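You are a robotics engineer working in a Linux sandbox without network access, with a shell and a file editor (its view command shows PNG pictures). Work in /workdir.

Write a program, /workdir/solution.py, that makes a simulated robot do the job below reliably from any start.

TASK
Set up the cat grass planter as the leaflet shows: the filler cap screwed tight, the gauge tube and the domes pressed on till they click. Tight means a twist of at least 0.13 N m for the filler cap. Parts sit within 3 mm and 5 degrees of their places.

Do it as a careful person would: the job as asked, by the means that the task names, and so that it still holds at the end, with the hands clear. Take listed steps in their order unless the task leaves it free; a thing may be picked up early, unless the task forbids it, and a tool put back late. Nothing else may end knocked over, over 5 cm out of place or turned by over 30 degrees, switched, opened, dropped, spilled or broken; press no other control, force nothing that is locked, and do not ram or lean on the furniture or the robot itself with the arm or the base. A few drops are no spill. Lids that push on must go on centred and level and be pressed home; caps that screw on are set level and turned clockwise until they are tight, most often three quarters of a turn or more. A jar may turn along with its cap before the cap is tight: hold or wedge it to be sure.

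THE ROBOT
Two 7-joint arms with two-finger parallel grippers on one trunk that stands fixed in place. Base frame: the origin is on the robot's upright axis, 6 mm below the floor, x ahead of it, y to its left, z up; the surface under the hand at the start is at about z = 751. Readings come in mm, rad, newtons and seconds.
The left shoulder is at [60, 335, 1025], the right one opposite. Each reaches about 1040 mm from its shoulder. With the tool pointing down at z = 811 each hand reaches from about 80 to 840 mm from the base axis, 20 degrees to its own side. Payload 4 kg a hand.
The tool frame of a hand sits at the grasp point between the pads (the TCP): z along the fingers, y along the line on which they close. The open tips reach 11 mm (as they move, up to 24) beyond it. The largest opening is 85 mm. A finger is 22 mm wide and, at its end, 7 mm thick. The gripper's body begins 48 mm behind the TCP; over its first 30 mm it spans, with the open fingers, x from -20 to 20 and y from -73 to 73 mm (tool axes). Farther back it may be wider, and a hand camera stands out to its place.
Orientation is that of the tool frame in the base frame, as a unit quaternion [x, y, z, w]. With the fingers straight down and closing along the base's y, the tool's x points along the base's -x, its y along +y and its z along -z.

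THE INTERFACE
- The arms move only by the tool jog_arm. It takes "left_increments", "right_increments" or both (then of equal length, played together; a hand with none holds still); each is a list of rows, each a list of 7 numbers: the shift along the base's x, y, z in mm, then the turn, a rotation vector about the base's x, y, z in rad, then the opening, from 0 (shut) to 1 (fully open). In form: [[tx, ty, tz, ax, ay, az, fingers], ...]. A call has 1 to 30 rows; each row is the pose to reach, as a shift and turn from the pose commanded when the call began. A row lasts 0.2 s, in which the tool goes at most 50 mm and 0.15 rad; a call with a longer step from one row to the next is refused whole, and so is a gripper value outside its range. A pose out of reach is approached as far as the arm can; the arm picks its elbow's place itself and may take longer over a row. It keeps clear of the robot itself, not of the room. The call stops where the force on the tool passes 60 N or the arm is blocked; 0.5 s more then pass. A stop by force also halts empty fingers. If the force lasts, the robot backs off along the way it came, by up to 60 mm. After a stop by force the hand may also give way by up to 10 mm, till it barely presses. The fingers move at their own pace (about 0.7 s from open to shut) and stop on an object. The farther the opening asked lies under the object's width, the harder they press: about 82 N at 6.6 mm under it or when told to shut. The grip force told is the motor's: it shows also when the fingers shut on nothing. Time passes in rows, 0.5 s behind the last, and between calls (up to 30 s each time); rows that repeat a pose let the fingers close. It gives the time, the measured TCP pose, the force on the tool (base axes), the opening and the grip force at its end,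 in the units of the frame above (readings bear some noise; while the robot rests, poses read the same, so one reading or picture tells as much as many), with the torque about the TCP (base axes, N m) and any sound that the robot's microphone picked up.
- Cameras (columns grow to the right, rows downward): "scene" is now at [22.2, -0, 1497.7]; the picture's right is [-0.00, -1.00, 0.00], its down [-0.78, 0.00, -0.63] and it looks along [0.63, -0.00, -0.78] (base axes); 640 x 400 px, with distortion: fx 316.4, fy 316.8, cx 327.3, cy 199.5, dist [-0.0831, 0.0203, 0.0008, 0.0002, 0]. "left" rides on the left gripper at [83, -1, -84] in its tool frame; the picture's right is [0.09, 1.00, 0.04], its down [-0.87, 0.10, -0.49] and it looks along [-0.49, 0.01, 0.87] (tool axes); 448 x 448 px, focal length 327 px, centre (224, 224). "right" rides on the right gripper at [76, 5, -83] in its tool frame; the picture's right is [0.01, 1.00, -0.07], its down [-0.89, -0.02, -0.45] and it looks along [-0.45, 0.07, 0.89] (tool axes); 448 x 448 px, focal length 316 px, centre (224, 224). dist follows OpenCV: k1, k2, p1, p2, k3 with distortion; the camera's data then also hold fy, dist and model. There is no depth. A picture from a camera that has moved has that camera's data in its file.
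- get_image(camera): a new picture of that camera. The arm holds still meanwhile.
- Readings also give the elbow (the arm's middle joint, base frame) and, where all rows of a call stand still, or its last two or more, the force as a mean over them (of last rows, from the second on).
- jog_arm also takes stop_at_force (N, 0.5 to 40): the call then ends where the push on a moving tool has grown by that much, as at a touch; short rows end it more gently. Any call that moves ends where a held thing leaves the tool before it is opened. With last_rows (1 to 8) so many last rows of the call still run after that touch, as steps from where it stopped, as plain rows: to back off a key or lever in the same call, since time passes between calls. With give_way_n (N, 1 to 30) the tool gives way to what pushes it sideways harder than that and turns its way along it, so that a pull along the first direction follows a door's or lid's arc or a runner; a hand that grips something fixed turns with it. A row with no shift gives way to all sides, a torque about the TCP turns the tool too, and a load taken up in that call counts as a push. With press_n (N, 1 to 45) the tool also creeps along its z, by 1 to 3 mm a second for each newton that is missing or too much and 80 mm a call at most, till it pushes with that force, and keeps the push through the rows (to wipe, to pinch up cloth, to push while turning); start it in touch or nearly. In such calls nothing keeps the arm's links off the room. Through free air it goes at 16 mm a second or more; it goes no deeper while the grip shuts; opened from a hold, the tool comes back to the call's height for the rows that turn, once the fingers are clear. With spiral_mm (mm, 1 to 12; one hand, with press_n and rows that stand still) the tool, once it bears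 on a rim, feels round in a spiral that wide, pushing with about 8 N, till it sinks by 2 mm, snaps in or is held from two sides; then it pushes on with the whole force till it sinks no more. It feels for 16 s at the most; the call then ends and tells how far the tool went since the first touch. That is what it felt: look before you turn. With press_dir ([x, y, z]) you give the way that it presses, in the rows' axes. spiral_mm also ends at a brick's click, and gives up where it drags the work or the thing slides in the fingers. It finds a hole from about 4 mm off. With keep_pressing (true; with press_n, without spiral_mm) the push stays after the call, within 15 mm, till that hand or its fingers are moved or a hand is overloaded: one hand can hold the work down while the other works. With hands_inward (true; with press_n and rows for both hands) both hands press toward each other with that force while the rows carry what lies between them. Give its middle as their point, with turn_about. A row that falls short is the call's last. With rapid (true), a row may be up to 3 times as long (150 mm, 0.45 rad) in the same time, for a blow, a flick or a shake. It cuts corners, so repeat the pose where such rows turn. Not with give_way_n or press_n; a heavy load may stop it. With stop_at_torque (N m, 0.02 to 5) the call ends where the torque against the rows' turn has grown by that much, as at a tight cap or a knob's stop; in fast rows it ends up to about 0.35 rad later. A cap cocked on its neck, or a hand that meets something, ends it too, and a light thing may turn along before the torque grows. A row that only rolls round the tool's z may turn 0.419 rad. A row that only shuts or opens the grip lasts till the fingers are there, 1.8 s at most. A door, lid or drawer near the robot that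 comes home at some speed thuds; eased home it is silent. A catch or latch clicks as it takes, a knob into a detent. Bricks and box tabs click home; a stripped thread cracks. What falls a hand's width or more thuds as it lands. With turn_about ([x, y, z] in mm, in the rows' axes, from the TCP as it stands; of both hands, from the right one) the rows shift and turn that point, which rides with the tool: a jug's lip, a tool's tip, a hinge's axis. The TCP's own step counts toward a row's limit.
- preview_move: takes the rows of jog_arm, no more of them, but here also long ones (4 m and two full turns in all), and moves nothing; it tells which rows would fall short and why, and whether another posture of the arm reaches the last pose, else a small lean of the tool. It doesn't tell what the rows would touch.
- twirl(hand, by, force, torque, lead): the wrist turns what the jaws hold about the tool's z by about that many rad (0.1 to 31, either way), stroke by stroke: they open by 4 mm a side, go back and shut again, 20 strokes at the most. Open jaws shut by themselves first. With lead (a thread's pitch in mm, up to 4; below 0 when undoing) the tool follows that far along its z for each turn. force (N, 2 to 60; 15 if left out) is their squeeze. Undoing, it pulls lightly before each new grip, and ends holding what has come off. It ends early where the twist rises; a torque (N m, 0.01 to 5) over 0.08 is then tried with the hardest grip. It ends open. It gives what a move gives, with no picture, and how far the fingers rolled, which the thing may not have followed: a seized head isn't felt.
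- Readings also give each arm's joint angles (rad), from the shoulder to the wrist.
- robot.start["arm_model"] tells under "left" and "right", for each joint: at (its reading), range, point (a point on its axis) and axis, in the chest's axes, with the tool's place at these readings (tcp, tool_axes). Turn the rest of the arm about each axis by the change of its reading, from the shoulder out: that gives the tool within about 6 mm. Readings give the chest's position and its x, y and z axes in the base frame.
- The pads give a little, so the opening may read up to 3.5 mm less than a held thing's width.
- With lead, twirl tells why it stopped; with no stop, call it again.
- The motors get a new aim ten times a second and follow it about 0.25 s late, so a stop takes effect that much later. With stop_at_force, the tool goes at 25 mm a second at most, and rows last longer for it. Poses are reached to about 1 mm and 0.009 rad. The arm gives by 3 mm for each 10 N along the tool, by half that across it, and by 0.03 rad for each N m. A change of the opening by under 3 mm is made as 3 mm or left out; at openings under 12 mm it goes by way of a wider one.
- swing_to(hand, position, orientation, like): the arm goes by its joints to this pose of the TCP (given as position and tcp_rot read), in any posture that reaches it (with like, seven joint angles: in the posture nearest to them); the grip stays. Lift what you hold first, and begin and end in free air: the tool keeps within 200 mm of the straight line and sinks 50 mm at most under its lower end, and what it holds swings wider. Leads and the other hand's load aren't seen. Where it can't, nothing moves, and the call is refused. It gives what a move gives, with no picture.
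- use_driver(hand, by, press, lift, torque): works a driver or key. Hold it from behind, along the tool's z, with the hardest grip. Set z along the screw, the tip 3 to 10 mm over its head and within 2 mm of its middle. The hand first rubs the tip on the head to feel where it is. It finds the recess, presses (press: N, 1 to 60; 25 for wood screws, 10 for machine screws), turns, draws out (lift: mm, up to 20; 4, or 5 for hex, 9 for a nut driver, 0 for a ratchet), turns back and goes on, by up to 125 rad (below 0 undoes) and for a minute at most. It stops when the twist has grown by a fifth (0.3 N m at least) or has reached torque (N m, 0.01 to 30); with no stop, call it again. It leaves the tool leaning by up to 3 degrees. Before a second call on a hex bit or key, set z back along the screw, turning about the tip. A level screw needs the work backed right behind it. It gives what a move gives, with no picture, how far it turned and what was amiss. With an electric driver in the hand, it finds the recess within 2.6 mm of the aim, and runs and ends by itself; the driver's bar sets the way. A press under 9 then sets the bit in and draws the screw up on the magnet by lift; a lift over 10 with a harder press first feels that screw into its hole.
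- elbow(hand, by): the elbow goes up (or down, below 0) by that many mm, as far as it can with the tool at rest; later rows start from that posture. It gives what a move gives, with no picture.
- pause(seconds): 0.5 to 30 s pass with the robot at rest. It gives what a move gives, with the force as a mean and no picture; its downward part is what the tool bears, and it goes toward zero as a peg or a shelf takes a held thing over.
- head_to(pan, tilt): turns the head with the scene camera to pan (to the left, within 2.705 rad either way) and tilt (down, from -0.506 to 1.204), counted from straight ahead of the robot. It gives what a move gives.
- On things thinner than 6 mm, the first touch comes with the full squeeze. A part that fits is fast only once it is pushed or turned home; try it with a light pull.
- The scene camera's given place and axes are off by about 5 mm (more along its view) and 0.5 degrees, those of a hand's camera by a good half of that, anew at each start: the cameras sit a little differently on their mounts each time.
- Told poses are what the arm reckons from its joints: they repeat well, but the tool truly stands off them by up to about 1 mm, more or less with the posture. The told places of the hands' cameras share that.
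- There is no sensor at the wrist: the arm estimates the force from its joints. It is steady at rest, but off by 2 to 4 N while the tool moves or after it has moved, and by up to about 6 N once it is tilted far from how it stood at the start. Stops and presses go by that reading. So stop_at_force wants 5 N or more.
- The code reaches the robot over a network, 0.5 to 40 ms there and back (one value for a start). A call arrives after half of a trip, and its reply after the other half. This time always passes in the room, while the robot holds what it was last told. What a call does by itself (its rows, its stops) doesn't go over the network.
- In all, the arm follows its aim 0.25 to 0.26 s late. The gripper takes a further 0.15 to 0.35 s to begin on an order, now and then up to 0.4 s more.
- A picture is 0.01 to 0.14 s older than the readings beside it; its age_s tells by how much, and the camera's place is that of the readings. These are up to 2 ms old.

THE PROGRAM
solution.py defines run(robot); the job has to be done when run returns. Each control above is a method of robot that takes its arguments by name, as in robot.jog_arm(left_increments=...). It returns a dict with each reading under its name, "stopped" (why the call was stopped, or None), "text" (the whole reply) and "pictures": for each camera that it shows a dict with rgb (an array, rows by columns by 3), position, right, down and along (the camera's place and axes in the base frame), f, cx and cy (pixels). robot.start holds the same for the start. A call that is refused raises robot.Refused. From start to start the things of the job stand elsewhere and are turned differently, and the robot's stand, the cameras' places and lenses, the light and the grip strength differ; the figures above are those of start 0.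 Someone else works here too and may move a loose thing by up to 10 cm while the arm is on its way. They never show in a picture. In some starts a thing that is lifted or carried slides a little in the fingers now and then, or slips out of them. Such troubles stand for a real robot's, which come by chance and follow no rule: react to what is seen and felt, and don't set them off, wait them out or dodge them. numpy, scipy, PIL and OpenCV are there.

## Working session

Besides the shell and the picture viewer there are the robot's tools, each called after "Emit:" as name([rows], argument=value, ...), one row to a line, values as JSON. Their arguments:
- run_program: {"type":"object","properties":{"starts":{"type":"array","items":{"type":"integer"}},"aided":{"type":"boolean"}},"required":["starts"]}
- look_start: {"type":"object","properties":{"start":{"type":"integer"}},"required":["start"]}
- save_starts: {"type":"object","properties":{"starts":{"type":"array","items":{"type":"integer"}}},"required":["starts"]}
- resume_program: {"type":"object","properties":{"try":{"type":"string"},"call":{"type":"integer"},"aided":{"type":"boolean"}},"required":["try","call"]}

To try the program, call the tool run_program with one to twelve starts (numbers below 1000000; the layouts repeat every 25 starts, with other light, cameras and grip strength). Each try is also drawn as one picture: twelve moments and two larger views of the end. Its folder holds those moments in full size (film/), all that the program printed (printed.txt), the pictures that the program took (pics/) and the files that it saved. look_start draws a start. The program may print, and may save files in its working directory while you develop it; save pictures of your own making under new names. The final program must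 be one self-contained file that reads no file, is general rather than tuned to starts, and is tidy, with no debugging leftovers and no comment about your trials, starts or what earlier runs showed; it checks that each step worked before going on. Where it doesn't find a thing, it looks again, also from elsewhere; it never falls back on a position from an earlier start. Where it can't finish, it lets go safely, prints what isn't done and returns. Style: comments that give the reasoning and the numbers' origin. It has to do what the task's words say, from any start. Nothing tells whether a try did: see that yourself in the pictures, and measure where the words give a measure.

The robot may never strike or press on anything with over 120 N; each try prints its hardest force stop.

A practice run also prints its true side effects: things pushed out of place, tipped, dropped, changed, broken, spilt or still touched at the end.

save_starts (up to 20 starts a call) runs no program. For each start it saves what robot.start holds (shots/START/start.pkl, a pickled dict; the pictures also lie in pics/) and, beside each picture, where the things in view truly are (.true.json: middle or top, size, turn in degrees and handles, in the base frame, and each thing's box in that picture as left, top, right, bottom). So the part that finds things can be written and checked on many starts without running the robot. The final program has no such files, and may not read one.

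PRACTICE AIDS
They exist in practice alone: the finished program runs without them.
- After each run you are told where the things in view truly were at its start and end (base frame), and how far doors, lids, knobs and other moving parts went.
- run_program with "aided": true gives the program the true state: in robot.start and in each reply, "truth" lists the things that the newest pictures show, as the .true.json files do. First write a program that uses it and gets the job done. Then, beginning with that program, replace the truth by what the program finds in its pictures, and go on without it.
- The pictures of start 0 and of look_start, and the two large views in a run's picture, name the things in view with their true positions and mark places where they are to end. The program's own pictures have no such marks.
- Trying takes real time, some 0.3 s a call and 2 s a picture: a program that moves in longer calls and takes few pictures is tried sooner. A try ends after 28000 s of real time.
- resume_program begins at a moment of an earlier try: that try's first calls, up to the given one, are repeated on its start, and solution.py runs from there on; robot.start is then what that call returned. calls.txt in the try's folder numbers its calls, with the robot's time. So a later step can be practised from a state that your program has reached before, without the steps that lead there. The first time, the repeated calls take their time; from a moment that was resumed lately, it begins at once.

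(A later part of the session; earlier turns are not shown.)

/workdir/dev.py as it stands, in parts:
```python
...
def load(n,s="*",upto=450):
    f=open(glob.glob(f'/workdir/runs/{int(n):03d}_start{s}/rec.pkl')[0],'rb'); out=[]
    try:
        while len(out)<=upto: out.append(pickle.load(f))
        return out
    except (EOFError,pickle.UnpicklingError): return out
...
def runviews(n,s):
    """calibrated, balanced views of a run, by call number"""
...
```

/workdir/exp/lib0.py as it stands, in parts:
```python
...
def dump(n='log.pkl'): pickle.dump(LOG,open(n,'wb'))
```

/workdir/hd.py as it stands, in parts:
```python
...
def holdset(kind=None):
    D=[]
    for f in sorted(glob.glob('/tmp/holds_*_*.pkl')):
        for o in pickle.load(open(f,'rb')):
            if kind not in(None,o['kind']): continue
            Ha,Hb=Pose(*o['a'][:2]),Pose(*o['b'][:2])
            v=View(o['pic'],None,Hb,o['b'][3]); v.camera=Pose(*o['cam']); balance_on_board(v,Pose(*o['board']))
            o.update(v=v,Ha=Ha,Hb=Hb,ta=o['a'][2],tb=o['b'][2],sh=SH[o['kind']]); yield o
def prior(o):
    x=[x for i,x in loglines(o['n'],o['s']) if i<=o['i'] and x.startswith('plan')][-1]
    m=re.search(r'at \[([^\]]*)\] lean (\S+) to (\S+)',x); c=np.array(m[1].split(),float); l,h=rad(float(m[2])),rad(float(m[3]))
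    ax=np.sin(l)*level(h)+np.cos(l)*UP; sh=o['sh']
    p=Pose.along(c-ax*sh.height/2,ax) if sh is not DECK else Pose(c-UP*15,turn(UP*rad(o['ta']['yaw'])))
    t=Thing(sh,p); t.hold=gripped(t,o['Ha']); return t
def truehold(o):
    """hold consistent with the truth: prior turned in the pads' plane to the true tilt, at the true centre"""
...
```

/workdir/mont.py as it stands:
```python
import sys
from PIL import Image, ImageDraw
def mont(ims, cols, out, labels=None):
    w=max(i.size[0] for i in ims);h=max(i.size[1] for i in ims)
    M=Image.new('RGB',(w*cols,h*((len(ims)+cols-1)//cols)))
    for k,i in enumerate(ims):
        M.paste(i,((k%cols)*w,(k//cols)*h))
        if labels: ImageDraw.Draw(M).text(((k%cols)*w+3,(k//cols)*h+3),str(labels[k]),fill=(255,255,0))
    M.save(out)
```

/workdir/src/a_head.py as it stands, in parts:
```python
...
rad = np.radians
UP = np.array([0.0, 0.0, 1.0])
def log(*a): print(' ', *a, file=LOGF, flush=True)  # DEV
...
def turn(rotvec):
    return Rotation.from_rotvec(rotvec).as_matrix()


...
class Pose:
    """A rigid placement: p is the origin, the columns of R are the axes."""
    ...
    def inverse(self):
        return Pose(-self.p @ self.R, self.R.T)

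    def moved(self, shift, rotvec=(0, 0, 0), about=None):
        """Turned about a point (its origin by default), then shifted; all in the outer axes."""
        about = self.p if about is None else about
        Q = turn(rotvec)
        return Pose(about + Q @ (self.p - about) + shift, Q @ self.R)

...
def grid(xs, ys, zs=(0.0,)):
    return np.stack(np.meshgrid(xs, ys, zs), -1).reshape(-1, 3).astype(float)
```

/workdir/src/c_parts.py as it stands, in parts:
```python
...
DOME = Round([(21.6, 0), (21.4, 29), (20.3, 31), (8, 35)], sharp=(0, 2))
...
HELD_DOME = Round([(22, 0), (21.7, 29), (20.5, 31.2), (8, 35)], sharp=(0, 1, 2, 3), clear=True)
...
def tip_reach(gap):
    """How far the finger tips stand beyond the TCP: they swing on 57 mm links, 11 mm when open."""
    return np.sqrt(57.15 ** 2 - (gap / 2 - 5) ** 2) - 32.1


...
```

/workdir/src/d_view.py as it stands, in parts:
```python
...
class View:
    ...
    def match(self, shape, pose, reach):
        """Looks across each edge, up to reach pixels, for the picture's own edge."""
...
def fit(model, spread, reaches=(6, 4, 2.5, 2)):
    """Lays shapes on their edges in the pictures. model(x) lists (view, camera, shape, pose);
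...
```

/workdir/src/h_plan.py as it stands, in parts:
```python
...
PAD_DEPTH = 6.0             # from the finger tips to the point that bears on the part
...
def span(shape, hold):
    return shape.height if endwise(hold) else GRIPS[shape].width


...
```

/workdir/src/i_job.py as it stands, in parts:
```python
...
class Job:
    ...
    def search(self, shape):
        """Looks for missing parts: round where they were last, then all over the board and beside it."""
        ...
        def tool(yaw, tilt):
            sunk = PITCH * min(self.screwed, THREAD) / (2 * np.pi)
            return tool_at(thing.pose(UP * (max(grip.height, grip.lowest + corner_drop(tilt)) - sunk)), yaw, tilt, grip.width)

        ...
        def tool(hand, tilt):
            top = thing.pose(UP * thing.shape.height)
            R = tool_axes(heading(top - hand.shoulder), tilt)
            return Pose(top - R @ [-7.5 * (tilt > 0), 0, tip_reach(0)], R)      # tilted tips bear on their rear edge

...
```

View /workdir/o.png

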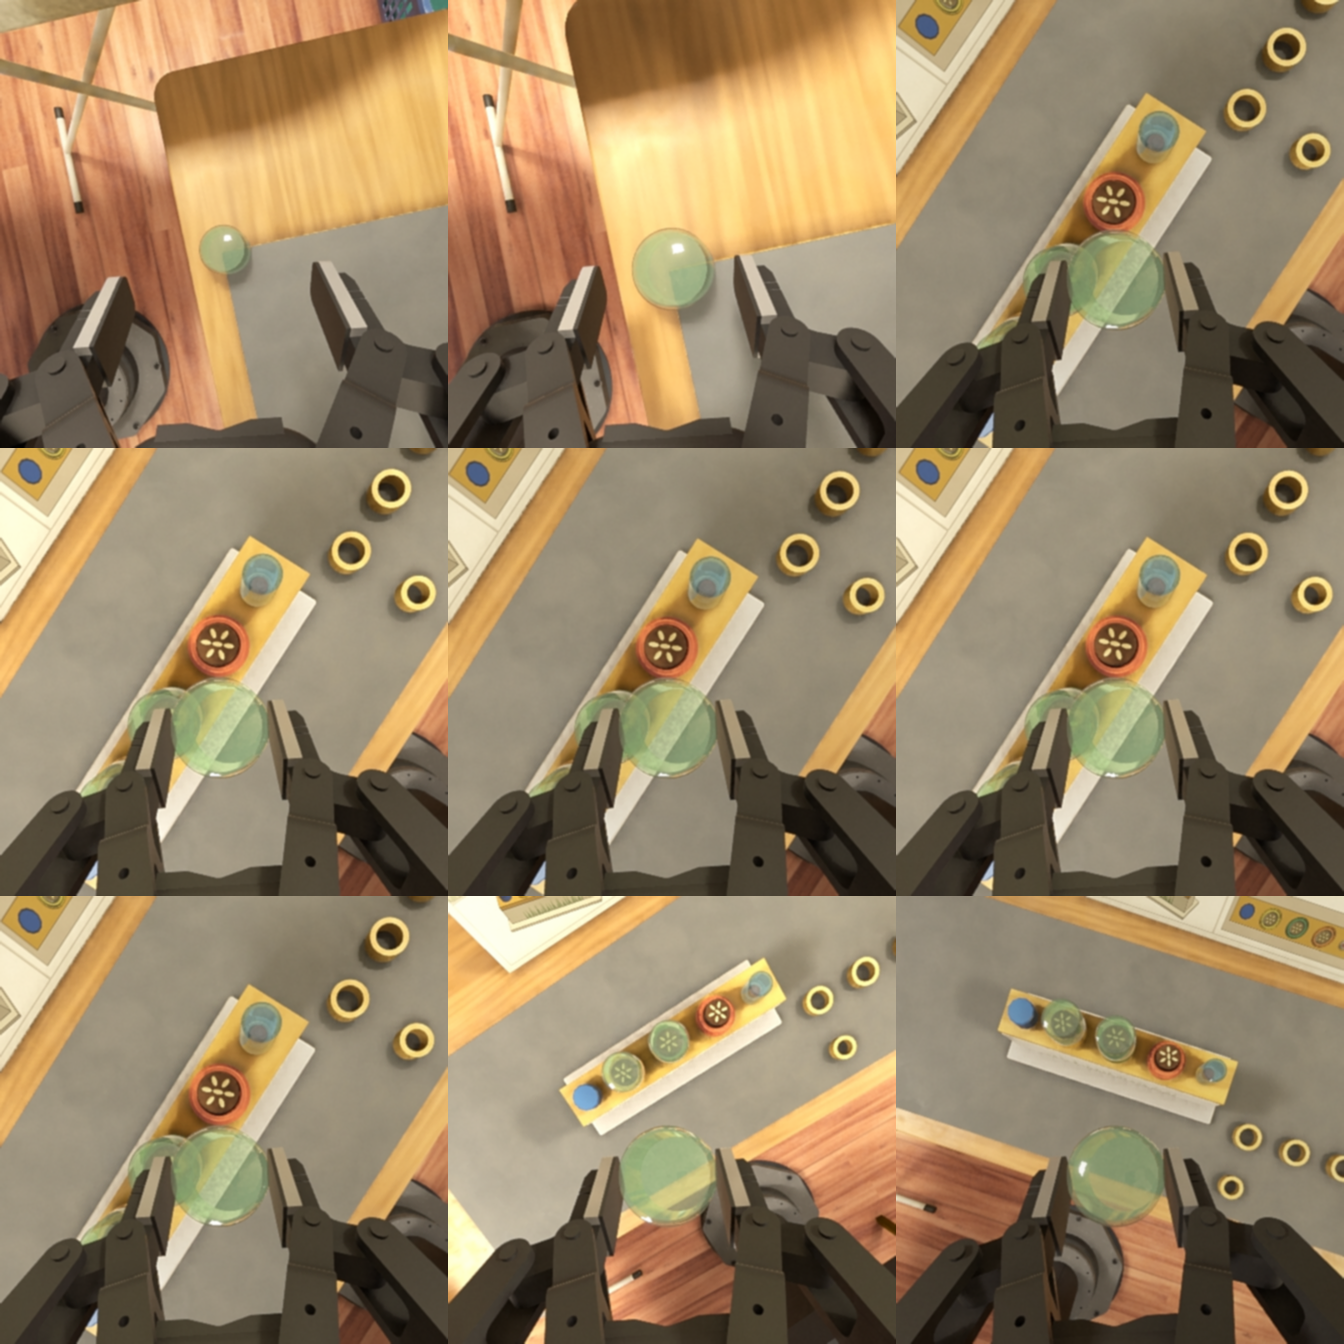

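```bash
cd /workdir && python3 - <<'E'
from dev import *
base=Pose([700,-100,800],turn(UP*-1.7))
rng=np.random.default_rng(0)
for i in range(34):
    pose=base.moved(rng.normal(size=3)*.3,UP*rng.normal()*.002)
    change=pose*base.inverse(); change.p[2]=0
    base=change*base
    if i>22: print(i,np.abs(base.R@base.R.T-np.eye(3)).max())
E
for d in runs/03[0-5]*; do echo -n "$(grep -c '] base' $d/log.txt) "; done; echo
awk -F'[][]' '$2>=156 && $2<=300' runs/035_start345/log.txt | grep -v "\] hold" | cut -c1-150
python3 - <<'E'
import glob,re,numpy as np,collections
G=collections.defaultdict(list)
for d in sorted(glob.glob('/workdir/runs/03*_start*')):
    k=None
    for l in open(d+'/log.txt'):
        if '] plan ' in l: k=l.split()[3]; lean=int(re.search(r'lean (\d+)',l)[1]); direct=l.split()[5]
        if '] grip ' in l and direct=='True': G[k].append(float(l.split(']')[2].split()[0]))
for k,v in G.items(): print(k,len(v),np.percentile(v,[0,2,50,98,100]),sorted(v)[-6:])
E
```

```text
23 2.283245777268128e-05
24 6.848485693700113e-05
25 0.00020543358427049796
26 0.0006164892768603103
27 0.0018506418800325886
28 0.00556154480365012
29 0.01678085298426657
30 0.05118169730312894
31 0.16155863838394913
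32 0.567360490122973
33 2.8527549161671595
27 27 27 25 25 23 25 26 23 26 23 15 26 26 27 23 27 25 27 27 26 27 24 26 25 26 26 24 25 24 26 26 26 55 26 6 25 28 22 27 21 28 24 25 25 25 25 27 26 22 25 25 22 23 25 25 24 25 23 20 26 25 26 24 23 25 25 25 25 26 23 53 
[156] == gauge tube
[160] examine [0.67 0.48 0.66 0.65 0.66 0.69 0.65] [0, 0, 0, 0, 0]
[160] examined tube [ 678.42 -508.18  761.  ] lean 90 to -127 q 0.67
[162] plan right tube 6.4 False [53. -7.] 41.7 [-0. -7.] at [ 678.28 -508.29  760.91] lean 90 to -127
[165] glance tube [-0.56 -0.39  0.  ] q 0.81
[167] grip [0.2  0.54 0.54] 25.5 19.3
[170] set down [-0.2  -0.2  -0.02] lean 90
[176] examine [0.55 0.34 0.58 0.57 0.61 0.57 0.57] [0, 0, 0, 0, 0]
[176] examined tube [ 586.94 -100.53  761.1 ] lean 90 to -179 q 0.55
[179] plan right tube 3.8 True [-177.  -45.] 41.7 [60. 45.] at [586.86 -99.37 760.82] lean 90 to -177
[184] glance tube [-0.41  0.26  0.2 ] q 0.70
[186] grip [0.   0.44 0.66] 25.3 20.2
[189] base [ 0.71  0.27 -0.06] -0.33 q 0.88
[192] inserted [ 0.3   0.52 12.93] [-1.9 -2.9  1.5]
[196] set down [-0.09 -0.77 -0.54] lean 90
[202] examine [0.56 0.37 0.6  0.6  0.62 0.61 0.62] [0, 0, 0, 0, 0]
[202] examined tube [589.14 -98.48 761.12] lean 90 to 90 q 0.56
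[204] plan right tube 1.9 True [ 91. -30.] 41.7 [-45.  60.] at [588.88 -98.3  761.06] lean 90 to 91
[207] glance tube [-0.08  0.25 -0.  ] q -0.00
[210] found tube [ 576. -199.  767.] lean 0 q 0.59 hue 0
[214] examine [0.33 0.11 0.08 0.12 0.46 0.55 0.55 0.28 0.08 0.15 0.48 0.67 0.36 0.58 0.48] [0, 0, 0, 0, 0]
[214] examined tube [ 576.9  -198.79  761.07] lean 90 to 89 q 0.55
[216] plan right tube 1.6 True [ 89. -38.] 41.7 [60. 53.] at [ 577.84 -198.58  760.85] lean 90 to 89
[219] glance tube [-1.79  0.58 -0.1 ] q 0.53
[221] grip [ 0.41 -0.39 -0.24] 25.5 24.8
[223] base [-0.08 -0.25  0.02] 0.00 q 0.87
[226] inserted [ 0.87 -0.25 12.15] [-1.2 -1.3  1.3]
[230] set down [-0.47 -0.48 -1.13] lean 180
[236] examine [0.42 0.18 0.14 0.1  0.24 0.23 0.21 0.22 0.19 0.21 0.64 0.54 0.43 0.49 0.4 ] [0, 0, 0, 0, 0]
[236] examined tube [585.93 -99.2  766.75] lean 180 to 159 q 0.42
[240] plan left tube 9.6 False [-150.  -45.] 41.7 [-120.   45.] at [585.81 -99.28 766.48] lean 180 to 142
[243] glance tube [-0.01  0.45 -0.01] q 0.35
[245] grip [-0.27  0.13 -0.07] 25.5 23.6
[248] set down [ 0.1  -0.3   0.59] lean 90
[254] examine [0.65 0.38 0.6  0.62 0.62 0.58 0.6 ] [0, 0, 0, 0, 0]
[254] examined tube [600.79  20.56 761.08] lean 90 to -117 q 0.65
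[256] plan left tube 1.8 True [-120.  -30.] 41.7 [-75.  60.] at [599.51  20.95 760.83] lean 90 to -120
[259] glance tube [ 0.08 -0.03  0.02] q 0.70
[261] grip [ 0.3  -0.56  0.53] 25.3 21.0
[263] base [-0.38  0.78 -0.05] 0.06 q 0.85
[266] inserted [ 0.88 -1.27 13.24] [ 0.7 -0.9 -0.4]
[269] set down [ 0.33  0.18 -0.05] lean 90
[277] examine [0.55 0.38 0.56 0.57 0.57 0.57 0.57] [0, 0, 0, 0, 0]
[277] examined tube [598.29  -8.28 761.06] lean 90 to 59 q 0.55
[281] plan left tube 2.1 True [ 57. -30.] 41.7 [ 0. 60.] at [598.45  -8.42 761.  ] lean 90 to 57
[284] glance tube [-0.6   0.1  -0.08] q 0.67
[286] grip [-0.04  0.25  0.07] 25.5 23.8
[288] base [ 0.51 -0.42 -0.23] 0.21 q 0.91
[291] inserted [ 0.   -1.04  0.09] [-0.2 -1.1  2.3]
[297] base [ 0.83 -0.68 -0.26] -0.07 q 0.93
[299] felt right 0 [ 0.47  0.79 -1.37]
[300]    reply: None snap
[300] pressed 40 [-5.5 -2.8 41.4] snap
float 73 [11.5 11.5 12.  12.2 12.2] [12.2, 12.2, 12.2, 12.2, 12.2, 12.2]
deck 73 [53.8 53.9 54.  54.1 54.1] [54.1, 54.1, 54.1, 54.1, 54.1, 54.1]
cap 73 [31.1 31.2 31.7 32.1 32.1] [32.0, 32.1, 32.1, 32.1, 32.1, 32.1]
tube 129 [22.7 25.1 25.5 26.1 26.4] [26.0, 26.0, 26.1, 26.1, 26.4, 26.4]
pot 213 [43.  43.2 43.7 44.1 44.1] [44.1, 44.1, 44.1, 44.1, 44.1, 44.1]
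pellet 206 [23.2  23.62 24.8  26.49 26.5 ] [26.4, 26.5, 26.5, 26.5, 26.5, 26.5]
dome 213 [43.5 43.5 44.  44.5 45.5] [44.5, 44.5, 44.6, 44.6, 45.5, 45.5]
```

```bash
cd /workdir && grep -E "^\[(189|223|229|263|288)\] hold" runs/035_start345/log.txt; grep -E "^\[(211)\] hold" runs/035_start336/log.txt;  grep -E "^\[(279)\] hold" runs/035_start342/log.txt; python3 tl.py 35 345 219 230 | cut -c1-120; cat > t53.py <<'E'
from dev2 import *
V,T,C=runviews(35,345)
for i,(n,k,r) in enumerate(C[:300]):
    if i>156 and not isinstance(r,str):
        t=[t for t in r.get('truth') or [] if t['name']=='gauge tube']
        if t and (n=='get_image' or i in (192,226,266,291)): print(i,t[0]['centre'],t[0]['yaw'],t[0]['tilt'])
E
python3 t53.py;  awk -F'[][]' '$2>=440 && $2<=479' runs/035_start331/log.txt | cut -c1-150
```

```text
[189] hold [0.86 0.13 0.06] 0.2 0.68 q 0.70
[189] hold [ 1.96  0.22 -1.06] 2.8 0.67 q 0.86
[189] hold [3.42 0.18 0.26] 15.8 0.56 q 0.95
[223] hold [0.35 0.16 0.12] -0.1 0.49 q 0.50
[223] hold [0.04 0.13 0.52] -1.2 0.43 q 0.57
[223] hold [1.11 0.03 2.97] 16.0 0.49 q 0.88
[263] hold [0.72 0.13 0.11] -0.4 0.69 q 0.70
[263] hold [0.16 0.11 1.17] -2.0 0.54 q 0.71
[263] hold [0.05 0.1  1.34] -2.1 0.41 q 0.70
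[288] hold [-0.18 -0.13 -0.08] 0.1 0.76 q 0.77
[288] hold [ 0.11 -0.11 -0.55] 0.5 0.66 q 0.79
[288] hold [-1.23 -0.1   4.95] 17.2 0.50 q 0.89
[211] hold [ 0.54 -0.08  0.37] 0.1 0.60 q 0.61
[211] hold [ 0.03 -0.09  1.21] -0.4 0.50 q 0.64
[211] hold [ 0.7  -0.09  4.3 ] 16.2 0.48 q 0.87
[279] hold [ 0.02 -0.01  0.28] 0.1 0.52 q 0.52
[279] hold [-1.25 -0.01  1.79] 0.2 0.47 q 0.62
[279] hold [-0.84 -0.05  2.68] -16.4 0.46 q 0.85
219 get r | glance tube [-1.79 0.58 -0.1 ] q 0.53
220 jog r [579,-181,776] [89,-37] g42 stop_at
221 jog r [579,-181,775] [89,-37] g26 | grip [ 0.41 -0.39 -0.24] 25.5 24.8
222 jog r [656,-288,895] [60,53] g26 tube[663,-276,878]t0
223 get r | hold [0.35 0.16 0.12] -0.1 0.49 q 0.50 | hold [0.04 0.13 0.52] -1.2 0.43 q 0.57 | hold [1.11 0.03 2.97] 16.0
224 jog r [684,-238,895] [60,37] g26 tube[689,-230,875]t16
225 jog r [685,-238,884] [60,37] g26 stop_at tube[689,-230,865]t16
226 jog r [686,-238,877] [60,37] g26 STOP stop_at tube[690,-231,857]t16 | inserted [ 0.87 -0.25 12.15] [-1.2 -1.3 1.3]
227 jog r [585,-112,803] [90,36] g26 tube[585,-104,783]t16
228 get r | hold [-0.24 0.15 -0.02] 0.1 0.40 q 0.40 | hold [-1.48 0.16 0.42] 1.7 0.31 q 0.47 | hold [-1.94 0.04 7.03] 16
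229 jog r [587,-112,803] [90,52] g26 tube[587,-98,787]t0
230 jog r [586,-113,783] [90,52] g26 STOP stop_at tube[586,-100,767]t0 | set down [-0.47 -0.48 -1.13] lean 180
158 [678.0, -508.0, 761.0] 143.0 90
160 [678.0, -508.0, 761.0] 143.0 90
162 [678.0, -508.0, 761.0] 143.0 90
165 [678.0, -508.0, 761.0] 143.0 90
169 [587.0, -99.0, 775.0] 91.0 90
174 [588.0, -99.0, 761.0] 90.0 90
176 [588.0, -99.0, 761.0] 90.0 90
179 [588.0, -99.0, 761.0] 90.0 90
184 [588.0, -99.0, 761.0] 90.0 90
189 [666.0, -271.0, 876.0] -107.0 179
192 [692.0, -226.0, 855.0] -107.0 179
195 [588.0, -98.0, 793.0] -178.0 90
200 [587.0, -98.0, 761.0] -180.0 90
202 [587.0, -98.0, 761.0] -180.0 90
204 [587.0, -98.0, 761.0] -180.0 90
207 [579.0, -198.0, 761.0] 179.0 90
210 [579.0, -198.0, 761.0] 179.0 90
212 [579.0, -198.0, 761.0] 179.0 90
214 [579.0, -198.0, 761.0] 179.0 90
216 [579.0, -198.0, 761.0] 179.0 90
219 [579.0, -198.0, 761.0] 179.0 90
223 [663.0, -276.0, 878.0] -127.0 0
226 [690.0, -231.0, 857.0] -127.0 16
228 [585.0, -104.0, 783.0] -97.0 16
234 [586.0, -100.0, 767.0] -97.0 0
236 [586.0, -100.0, 767.0] -97.0 0
240 [586.0, -100.0, 767.0] -97.0 0
243 [586.0, -100.0, 767.0] -97.0 0
247 [602.0, 20.0, 791.0] -30.0 90
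252 [600.0, 21.0, 761.0] -30.0 90
254 [600.0, 21.0, 761.0] -30.0 90
256 [600.0, 21.0, 761.0] -30.0 90
259 [600.0, 21.0, 761.0] -30.0 90
263 [676.0, -167.0, 877.0] 60.0 179
266 [692.0, -226.0, 855.0] 60.0 179
268 [598.0, -8.0, 776.0] -30.0 90
275 [599.0, -9.0, 761.0] -31.0 90
277 [599.0, -9.0, 761.0] -31.0 90
281 [599.0, -9.0, 761.0] -31.0 90
284 [599.0, -9.0, 761.0] -31.0 90
288 [629.0, -226.0, 877.0] -136.0 1
291 [692.0, -227.0, 842.0] -136.0 1
297 [692.0, -227.0, 842.0] -135.0 0
[440]    reply: stopped in row 9 (right hand): the force on the tool changed by as much as was asked; the commanded pose now lies on the row's line, a
[440] inserted [0.62 0.54 1.78] [-1.7 -0.1  0. ]
[442] == dome on the orange pot
[446] plan left dome 1.5 True [-75.  40.] 59.8 [-75.  40.] at [758.11  58.85 778.08] lean 0 to 84
[449] glance dome [-0.31  0.21  0.01] q 0.69
[451] grip [-0.17 -0.19  0.39] 44.4 26.7
[453] hold [ 0.48 -0.16 -0.14] 0.0 0.79 q 0.79
[453] hold [ 0.63 -0.17 -0.3 ] 0.0 0.66 q 0.79
[453] hold [ 0.66  0.21 -0.97] -10.0 0.06 q 0.45
[453] base [ 0.03 -0.24 -0.  ] -0.18 q 0.68
[453] centre pot [ 0.11 -0.16  0.  ] q 0.57
[456] inserted [ 0.68 -1.21  2.7 ] [-0.7 -2.  -0.1]
[458] hold [ 0.6  -0.04 -0.16] -0.0 0.82 q 0.83
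[458] hold [ 0.76 -0.04 -0.33] 0.2 1.02 q 0.83
[458] hold [ 0.97 -0.07 -1.76] -8.4 1.05 q 0.81
[458] base [ 0.09  0.02 -0.03] -0.03 q 0.50
[458] centre pot [ 0.41 -0.39  0.  ] q 0.50
[461] inserted [-0.47 -0.43  8.06] [ 0.4 -0.6  0.4]
[463] hold [ 0.27 -0.03  0.49] -0.1 0.80 q 0.81
[463] hold [ 0.12 -0.01  0.59] -0.8 -0.19 q 0.83
[463] hold [ 2.13 -0.14 -0.32] 14.9 -0.47 q 0.80
[463] base [-0.5  -0.08 -0.01] -0.12 q 0.74
[463] centre pot [-0.26 -0.31  0.  ] q 0.69
[466] inserted [0.33 0.25 0.5 ] [ 1.2 -1.3  4.1]
[472] base [ 0.03  0.43 -0.22] 0.16 q 0.48
[474] felt right 0 [ 0.07 -0.66 -1.4 ]
[475]    reply: None snap
[475] pressed 40 [-7.3 -3.6 42. ] snap
```

```bash
cd /workdir && cat t39.py; python3 - <<'E'
import glob,re,numpy as np,collections
for d in sorted(glob.glob('/workdir/runs/0[23]*_start*')):
    try: L=[re.sub(' +',' ',l.strip()) for l in open(d+'/log.txt')]
    except: continue
    if int(d.split('/')[-1][:3])<24: continue
    H=collections.OrderedDict(); kind={}; k=None
    for i,l in enumerate(L):
        if '] plan ' in l: k=l.split()[3]
        m=re.match(r'\[(\d+)\] hold \[([^\]]*)\] (\S+) (\S+) q (\S+)',l)
        if m: H.setdefault(int(m[1]),[]).append((np.array(m[2].split(),float),float(m[3]),float(m[4]),float(m[5]),i)); kind[int(m[1])]=k
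    for c,h in H.items():
        b=int(np.argmax([x[2] for x in h]))
        if b and np.linalg.norm(h[b][0]-h[0][0])+abs(h[b][1]-h[0][1])>3:
            nxt=next((l for l in L[h[-1][4]:] if 'inserted' in l or 'set down' in l),'')
            print(d[-12:],c,kind[c],b,[(x[0].round(1).tolist(),x[1],x[3]) for x in (h[0],h[b])],nxt[:45])
E
```

```text
from hd import *
import io,dev
dev.LOGF=io.StringIO(); E=[]
for o in holdset():
    t=prior(o); t.taken=t.hold; measure_hold(o['v'],t,.12)
    P=o['Hb']*t.hold; E.append(np.hypot(*((P(UP*o['tb']['size'][2]/2)-o['tb']['centre'])@o['Hb'].R)[[0,2]]))
E=np.array(E); print(E.mean(),[(E>t).sum() for t in (3,4,5,7)])
027_start246 56 deck 1 [([-0.4, -0.0, 4.6], -1.8, 0.53), ([-1.4, -0.0, 7.3], 0.3, 0.83)] [59] inserted [ 0.32 -0.47 -1.87] [-1.7 1.2 -
027_start271 187 tube 1 [([-0.1, 0.1, 0.7], 0.3, 0.47), ([-2.3, 0.2, 3.0], 1.2, 0.74)] [188] set down [-0.24 0.19 -3.67] lean 90
030_start280 41 tube 1 [([-1.6, 0.0, -0.5], 0.2, 0.23), ([-2.4, 0.0, 2.6], 9.3, 0.57)] [43] set down [ 0.57 0.19 -0.4 ] lean 90
030_start281 38 tube 1 [([-1.8, -0.1, -0.8], -0.3, 0.29), ([-0.5, -0.1, -2.5], -2.6, 0.5)] [39] set down [-0.62 -0.17 0.34] lean 90
030_start282 320 dome 1 [([-1.5, 0.0, -0.5], 0.3, 0.37), ([-7.4, -0.1, 10.2], 0.6, 0.81)] [323] inserted [1.43 0.23 2.17] [-0.6 -1.1 0.
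030_start283 133 tube 1 [([0.0, 0.2, 0.4], -0.2, 0.23), ([-0.7, 0.1, 1.4], -4.6, 0.52)] [135] set down [ 0.75 -0.41 -1.61] lean 90
030_start284 339 dome 1 [([1.0, -0.0, 0.3], 0.1, 0.31), ([-0.1, -0.0, 4.3], -1.4, 0.58)] [342] inserted [ 0.52 0.55 -1.18] [-1.4 0.7 2
031_start292 186 pot 1 [([-0.4, -0.0, 0.3], -1.2, 0.25), ([-4.2, 0.2, 8.1], -4.7, 0.65)] [189] inserted [ 0.88 -1.13 0.37] [0.1 1.4 0.
031_start292 216 pot 1 [([-0.5, 0.3, 2.6], -0.5, 0.4), ([-1.9, 0.4, 4.5], -2.0, 0.69)] [219] inserted [0.68 0.24 0.13] [-0.2 1.4 -0.
031_start292 334 dome 1 [([-0.2, -0.1, 0.4], -0.1, 0.33), ([-2.8, -0.0, 2.6], -1.2, 0.57)] [335] set down [ 0.84 0.13 -2.66] lean 0
031_start296 300 dome 1 [([-0.4, 0.2, 0.5], -0.2, 0.55), ([-1.4, 0.0, 1.6], -3.2, 0.53)] [303] inserted [ 0.28 -0.51 3.96] [-0.7 -1.2 
031_start298 129 tube 1 [([-1.0, 0.0, 0.1], -0.2, 0.34), ([-2.1, 0.0, 2.1], -1.1, 0.52)] [130] set down [ 0.05 -0.54 -2.79] lean 90
032_start302 220 pot 1 [([0.7, 0.2, 2.0], -0.4, 0.26), ([-2.7, 0.1, 6.2], -5.6, 0.68)] [223] inserted [ 0.69 -0.35 1.3 ] [2.5 1.5 1.
032_start305 143 tube 1 [([-0.2, 0.1, 0.1], -0.1, 0.3), ([-1.4, 0.0, 1.6], -5.9, 0.59)] [145] set down [ 0.7 0.8 -2.84] lean 90
032_start311 271 tube 1 [([-0.6, -0.0, -0.0], 0.3, 0.23), ([-2.2, -0.0, 1.0], 1.8, 0.47)] [272] set down [-0.49 -0.23 0.92] lean 90
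032_start311 328 tube 1 [([-0.5, -0.0, -0.8], 0.3, 0.55), ([-0.1, 0.0, -1.2], 2.9, 0.74)] [332] inserted [ 0.67 -0.23 17.74] [ 0.4 -0.7
032_start311 668 tube 1 [([0.7, -0.0, 0.5], 0.3, 0.08), ([1.6, -0.3, -7.3], 15.2, 0.78)] [670] set down [-0.33 0.18 5.54] lean 0
032_start311 683 tube 1 [([0.2, -0.0, -0.6], 0.6, 0.68), ([-0.4, -0.0, -0.4], 3.0, 0.87)] [690] set down [ 0.14 -0.09 0.82] lean 0
032_start311 701 tube 1 [([-0.0, 0.0, -0.6], 0.5, 0.62), ([-0.8, 0.1, -0.0], 3.1, 0.79)] [709] set down [ 0.06 -0.51 0.8 ] lean 0
032_start311 703 tube 1 [([-0.5, -0.1, -0.7], 0.2, 0.45), ([0.0, -0.1, -1.3], 2.4, 0.72)] [709] set down [ 0.06 -0.51 0.8 ] lean 0
032_start311 705 tube 1 [([-0.3, 0.2, -0.6], 0.4, 0.49), ([-1.0, 0.2, -0.2], 3.6, 0.85)] [709] set down [ 0.06 -0.51 0.8 ] lean 0
032_start311 720 tube 1 [([-0.2, 0.1, -0.8], 0.5, 0.65), ([-0.8, 0.1, -0.4], 3.0, 0.84)] [727] set down [0.8 0.27 1.6 ] lean 0
032_start311 740 tube 1 [([-0.3, -0.1, -0.3], 0.1, 0.51), ([0.4, -0.1, -1.0], 2.4, 0.72)] [745] set down [ 1.05 -0.06 1.68] lean 0
032_start311 742 tube 1 [([-0.3, 0.1, -0.9], 0.5, 0.66), ([-0.8, 0.0, -0.7], 3.0, 0.86)] [745] set down [ 1.05 -0.06 1.68] lean 0
033_start313 167 tube 1 [([0.0, -0.0, 0.0], 0.0, 0.02), ([4.1, -0.0, 1.0], -2.2, 0.1)] [170] inserted [-0.26 0.6 13.55] [-1.6 -0.8 1
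033_start313 261 pot 1 [([-0.2, 0.0, 2.1], 0.2, 0.52), ([-1.6, -0.0, 4.5], 0.6, 0.72)] [264] inserted [-0.3 -0.73 -1.47] [ 0. -0.3 -
033_start314 254 pellet 1 [([0.7, -0.0, 0.4], 0.3, 0.46), ([-0.6, 0.2, 1.5], 2.2, 0.82)] [257] inserted [-0.14 -0.01 -1.53] [ 0.9 -2.3
033_start317 146 tube 1 [([-1.0, -0.0, -0.9], -0.1, 0.07), ([-0.9, -0.0, -5.4], 1.6, 0.72)] [147] set down [-0.2 -0.26 3.32] lean 90
033_start319 137 tube 1 [([-0.7, -0.0, 0.0], -0.2, 0.38), ([-1.0, -0.0, 0.8], -4.6, 0.63)] [139] set down [ 0.18 1.42 -0.72] lean 90
033_start323 154 tube 1 [([0.2, 0.0, 0.2], 0.0, 0.18), ([3.2, 0.0, 2.2], 4.6, 0.88)] [161] inserted [0.24 0. 0.81] [-1.2 0.8 0.9]
033_start323 156 tube 1 [([-0.1, -0.0, -0.0], 0.0, 0.05), ([3.1, -0.1, 2.0], 4.4, 0.85)] [161] inserted [0.24 0. 0.81] [-1.2 0.8 0.9]
033_start323 158 tube 1 [([-0.0, 0.0, 0.0], 0.0, 0.16), ([3.2, -0.1, 1.8], 4.9, 0.88)] [161] inserted [0.24 0. 0.81] [-1.2 0.8 0.9]
034_start330 143 tube 1 [([-0.8, 0.1, 0.1], -0.3, 0.38), ([-0.8, 0.0, 0.2], -3.3, 0.56)] [145] set down [-0.1 0. 0.1] lean 90
034_start330 162 tube 1 [([0.2, -0.0, -0.3], 0.1, 0.68), ([2.5, -0.0, -2.6], 0.6, 0.87)] [165] inserted [-0.15 -0.64 15.24] [ 0.1 -1.2
034_start330 168 tube 1 [([0.2, 0.0, -0.1], -0.3, 0.33), ([-3.4, -0.0, 0.7], 1.0, 0.56)] [170] set down [0.12 0.72 1.53] lean 90
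034_start332 56 deck 2 [([-1.4, -0.2, 2.4], -1.9, 0.3), ([-2.9, -0.6, 5.6], -2.2, 0.69)] [59] inserted [-0.45 0.04 -0.65] [0.5 0.7 0.6
034_start332 132 tube 2 [([0.2, -0.0, 0.2], 0.1, 0.09), ([8.8, -0.0, 12.9], 17.9, 0.77)] [135] inserted [ 1.04 -0.28 13.83] [-1.2 1.1 
034_start332 137 tube 2 [([-0.9, 0.1, -0.4], 0.1, 0.02), ([8.5, -0.0, 2.8], 14.1, 0.41)] [139] set down [0.72 0.15 8.35] lean 180
035_start331 458 dome 2 [([0.6, -0.0, -0.2], -0.0, 0.83), ([1.0, -0.1, -1.8], -8.4, 0.81)] [461] inserted [-0.47 -0.43 8.06] [ 0.4 -0.6 
```

```bash
cd /workdir && cat hd.py; python3 tl.py 34 332 126 140 | cut -c1-140
```

```text
from dev2 import *
def holdset(kind=None):
    D=[]
    for f in sorted(glob.glob('/tmp/holds_*_*.pkl')):
        for o in pickle.load(open(f,'rb')):
            if kind not in(None,o['kind']): continue
            Ha,Hb=Pose(*o['a'][:2]),Pose(*o['b'][:2])
            v=View(o['pic'],None,Hb,o['b'][3]); v.camera=Pose(*o['cam']); balance_on_board(v,Pose(*o['board']))
            o.update(v=v,Ha=Ha,Hb=Hb,ta=o['a'][2],tb=o['b'][2],sh=SH[o['kind']]); yield o
def prior(o):
    x=[x for i,x in loglines(o['n'],o['s']) if i<=o['i'] and x.startswith('plan')][-1]
    m=re.search(r'at \[([^\]]*)\] lean (\S+) to (\S+)',x); c=np.array(m[1].split(),float); l,h=rad(float(m[2])),rad(float(m[3]))
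    ax=np.sin(l)*level(h)+np.cos(l)*UP; sh=o['sh']
    p=Pose.along(c-ax*sh.height/2,ax) if sh is not DECK else Pose(c-UP*15,turn(UP*rad(o['ta']['yaw'])))
    t=Thing(sh,p); t.hold=gripped(t,o['Ha']); return t
def truehold(o):
    """hold consistent with the truth: prior turned in the pads' plane to the true tilt, at the true centre"""
    t=prior(o); best=None; h=o['tb']['size'][2]
    for a in rad(np.arange(-40,40,.5)):
        pads=UP*(tip_reach(span(t.shape,t.hold))-PAD_DEPTH)
        H=t.hold.moved(0,[0,a,0],pads); P=o['Hb']*H; l=np.degrees(P.lean)
        c=min(abs(l-o['tb']['tilt']),abs(180-l-o['tb']['tilt'])+.0)+.3*np.linalg.norm(P(UP*h/2)-o['tb']['centre'])+.02*abs(np.degrees(a))
        if best is None or c<best[0]: best=(c,P.moved(o['tb']['centre']-P(UP*h/2)),np.degrees(a),abs(l-o['tb']['tilt'])>5,(o['tb']['centre']-P(UP*h/2))@o['Hb'].R)
    return best[1:]
126 jog r [593,-247,801] [-108,-37] g42 stop_at
127 get r | glance tube [-1.26 -0.17 0.01] q 0.54
128 jog r [592,-247,772] [-108,-38] g42 stop_at
129 jog r [592,-247,772] [-108,-38] g26 | grip [-0.64 0.21 -0.35] 25.5 20.5
130 jog r [676,59,884] [-17,51] g25 tube[703,51,864]t176
131 jog r [669,67,892] [-15,52] g25 tube[697,60,872]t175
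132 get r | hold [ 0.2 -0.01 0.18] 0.1 0.08 q 0.09 | hold [-0.64 0.02 -0.08] 2.9 0.08 q 0.25 | hold [ 8.78 -0.03 12.89] 17.9 0.38 q 0.77 | b
133 jog r [713,54,891] [-15,35] g25 tube[734,50,863]t167
134 jog r [712,55,887] [-15,34] g25 stop_at tube[733,50,859]t167
135 jog r [714,54,880] [-15,34] g25 STOP stop_at tube[735,49,853]t167 | inserted [ 1.04 -0.28 13.83] [-1.2 1.1 3.6]
136 jog r [614,134,804] [90,34] g25 tube[615,155,777]t167
137 get r | hold [-0.87 0.06 -0.38] 0.1 0.01 q 0.02 | hold [-1.91 -0.01 -1.1 ] -0.4 0.01 q 0.17 | hold [ 8.5 -0.05 2.84] 14.1 0.02 q 0.41
138 jog r [615,140,804] [90,38] g25 tube[616,162,779]t171
139 jog r [616,139,790] [90,38] g25 STOP stop_at tube[617,162,765]t171 | set down [0.72 0.15 8.35] lean 180
140 jog r [616,139,790] [90,38] g34 tube[616,159,763]t180
```

```bash
cd /workdir && ls /tmp/holds_* | wc -l; grep -l "holds_" *.py; cat $(grep -l "pickle.dump" $(grep -l "holds_" *.py)) | head -40
```

```text
88
hd.py
t18.py
# dataset of in-hand views with true hold: python3 t18.py N S -> /tmp/holds_N_S.pkl
from dev2 import *
import sys
out=[]; n=int(sys.argv[1]); s=sys.argv[2]
L=loglines(n,s); V,T,C=runviews(n,s)
for j,(i,x) in enumerate(L):
    if x.startswith('plan'): kind=x.split()[2]; h=x.split()[1]
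    if x.startswith('grip'): g=i
    if x.startswith('hold') and L[j-1][1].startswith('hold') and L[j-1][0]==i and i in V:
        def loc(i):
            while C[i][0]=='get_image' or isinstance(C[i][2],str): i-=1
            r=C[i][2]; H=Pose(r[h+'_position'],Rotation.from_quat(r[h+'_tcp_rot']).as_matrix()); t=min([t for t in r['truth'] if KN.get(t['name'])==kind],key=lambda t:np.linalg.norm(H.p-t['centre'])); return (H.p,H.R,t,r[h+'_finger_gap'])
        v=V[i]
        try: out.append(dict(n=n,s=s,i=i,kind=kind,pic=C[i][2]['pictures'][h],cam=(v.camera.p,v.camera.R),board=(T.p,T.R),a=loc(g),b=loc(i),log=(L[j-1][1],x)))
        except Exception as e: print(s,i,e)
pickle.dump(out,open(f'/tmp/holds_{n}_{s}.pkl','wb')); print(len(out))
```

```bash
cd /workdir && nproc && sed -i "s/and L\[j-1\]\[0\]==i and i in V:/and L[j-1][0]==i and i in V and not any(o['i']==i for o in out):/" t18.py && for d in runs/034* runs/035*; do n=${d:6:2}; s=${d##*start}; python3 t18.py $n $s >/dev/null; done; cat > t54.py <<'E'
from hd import *
import io,dev
dev.LOGF=io.StringIO(); R=[]
for o in holdset():
    thing=prior(o); thing.taken=thing.hold; view=o['v']
    P,a,bad,_=truehold(o)
    pads = UP * (tip_reach(span(thing.shape, thing.hold)) - PAD_DEPTH)
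    shape = HELD_DOME if thing.shape is DOME else thing.shape
    def slid(x): return thing.taken.moved(x[:3], [0, x[3], 0], pads)
    shifts = grid(np.arange(-15, 16), [0], np.arange(-15, 16))
    def coarse(angles):
        score = np.array([view.score(shape, view.tool * slid([0, 0, 0, a]), shifts @ view.tool.R.T, 1.5) for a in angles])
        a, i = np.unravel_index((score - 0.01 * np.linalg.norm(shifts, axis=1)).argmax(), score.shape)
        return [*shifts[i], angles[a]]
    c0=coarse([0]); row=[]
    for guess, spread, reaches in ((0, [1.2, 0.4, 1, rad(1)], (7, 4, 2.5)),(0, [5, 0.4, 5, rad(8)], (14, 9, 6, 4, 2.5)),
         (coarse(rad([-16,-8,0,8,16])), [4, 0.4, 4, rad(6)], (6, 4, 2.5)),(c0, [4, 0.4, 4, rad(6)], (6, 4, 2.5)),(c0, [4, 0.4, 4, rad(3)], (7, 4, 2.5)),(0, [5, 0.4, 5, rad(4)], (14, 9, 6, 4, 2.5))):
        x, (found,) = fit(lambda x: [(view, view.camera, shape, view.tool * slid(x + guess))], spread, reaches); x+=guess
        Q=o['Hb']*slid(x); e=np.hypot(*((Q.p-P.p)@o['Hb'].R)[[0,2]])
        row.append((found,np.linalg.norm(x[:3]),np.degrees(x[3]),e,np.degrees(x[3])-a))
    R.append((o['n'],o['s'],o['i'],o['kind'],bad,np.array(row)))
pickle.dump(R,open('/tmp/hr.pkl','wb')); print(len(R))
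E
time python3 t54.py
```

```text
2
1689
real	2m55.613s
user	2m53.204s
sys	0m1.952s
```

```bash
cd /workdir && cat > t55.py <<'E'
import pickle,numpy as np,itertools
R=[r for r in pickle.load(open('/tmp/hr.pkl','rb')) if not r[4]]
A=np.array([r[5] for r in R]); print(A.shape)
def ev(hs,pen,name,show=False):
    B=A[:,hs]; m=B[...,0]-pen(np.arange(len(hs))[None],B[...,1],np.abs(B[...,2])); k=m.argmax(1); e=B[np.arange(len(B)),k]
    print(name,hs,'mean %.2f'%e[:,3].mean(),[(int((e[:,3]>t).sum())) for t in (2.5,4,6,9)],'ang',[(int((np.abs(e[:,4])>t).sum())) for t in (4,7,10)])
    if show:
        for r,ee,kk in zip(R,e,k):
            if ee[3]>5 or abs(ee[4])>7: print(r[:4],kk,r[5][hs].round(1).tolist())
ev([0,1,2],lambda k,s,a:np.minimum(.12*k+.015*(s+a),.39),'now')
for hs in ([0,1],[0,5],[0,1,2],[0,1,3],[0,1,4],[0,5,4],[0,4]):
    ev(hs,lambda k,s,a:.12*(k>0)+.015*(s+a),'plain')
    ev(hs,lambda k,s,a:.12*(k>0)+.05*(k>1)+.012*s+.025*a,'rot')
ev([0,1,4],lambda k,s,a:.12*(k>0)+.05*(k>1)+.012*s+.025*a,'rot',True)
E
python3 t55.py | cut -c1-200
```

```text
(1615, 6, 5)
now [0, 1, 2] mean 0.98 [48, 11, 2, 0] ang [13, 6, 1]
plain [0, 1] mean 1.02 [50, 17, 7, 5] ang [11, 5, 2]
rot [0, 1] mean 1.02 [52, 17, 8, 5] ang [11, 6, 3]
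plain [0, 5] mean 1.02 [49, 18, 9, 5] ang [7, 6, 3]
rot [0, 5] mean 1.02 [51, 19, 9, 5] ang [8, 6, 3]
plain [0, 1, 2] mean 1.00 [50, 15, 5, 2] ang [12, 7, 2]
rot [0, 1, 2] mean 0.99 [50, 12, 4, 2] ang [12, 6, 2]
plain [0, 1, 3] mean 0.99 [50, 14, 3, 1] ang [10, 4, 2]
rot [0, 1, 3] mean 0.98 [49, 12, 4, 1] ang [12, 5, 3]
plain [0, 1, 4] mean 0.99 [52, 13, 2, 1] ang [9, 5, 3]
rot [0, 1, 4] mean 0.98 [49, 12, 4, 1] ang [12, 6, 3]
plain [0, 5, 4] mean 0.99 [49, 14, 3, 1] ang [8, 6, 4]
rot [0, 5, 4] mean 0.98 [45, 12, 4, 1] ang [9, 6, 3]
plain [0, 4] mean 0.98 [48, 14, 3, 1] ang [8, 6, 4]
rot [0, 4] mean 0.98 [50, 16, 3, 1] ang [8, 6, 4]
rot [0, 1, 4] mean 0.98 [49, 12, 4, 1] ang [12, 6, 3]
(23, '217', 187, 'tube') 0 [[0.4, 0.1, 0.0, 7.4, -15.5], [0.9, 2.0, 15.7, 1.0, 0.2], [0.3, 11.5, 0.6, 9.0, -14.9]]
(23, '223', 147, 'tube') 0 [[0.5, 1.0, -0.1, 7.4, 19.9], [0.6, 3.7, -6.3, 3.1, 13.7], [0.7, 3.2, -0.2, 5.8, 19.8]]
(25, '246', 163, 'tube') 0 [[0.4, 0.7, 0.1, 1.7, -9.9], [0.5, 5.0, 0.5, 5.7, -9.5], [0.5, 4.9, -0.0, 5.6, -10.0]]
(25, '250', 132, 'tube') 1 [[0.3, 1.1, -0.0, 2.6, -0.5], [0.5, 3.4, -2.1, 5.7, -2.6], [0.5, 3.8, -0.6, 5.6, -1.1]]
(27, '246', 132, 'tube') 1 [[0.4, 0.6, 0.1, 1.9, -9.9], [0.6, 4.9, 0.2, 5.3, -9.8], [0.6, 5.3, -0.0, 5.8, -10.0]]
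(33, '313', 162, 'tube') 2 [[0.0, 0.1, 0.0, 19.1, -14.5], [0.2, 6.0, 0.7, 13.1, -13.8], [0.8, 11.0, 2.8, 6.9, -11.7]]
(33, '313', 167, 'tube') 2 [[0.0, 0.0, 0.0, 16.1, -8.5], [0.1, 4.0, -3.2, 13.7, -11.7], [0.8, 11.7, 1.2, 3.9, -7.3]]
(33, '313', 173, 'tube') 0 [[0.1, 0.0, 0.0, 11.6, 2.0], [0.1, 1.3, -2.0, 11.3, -0.0], [0.3, 12.2, -0.5, 5.0, 1.5]]
```

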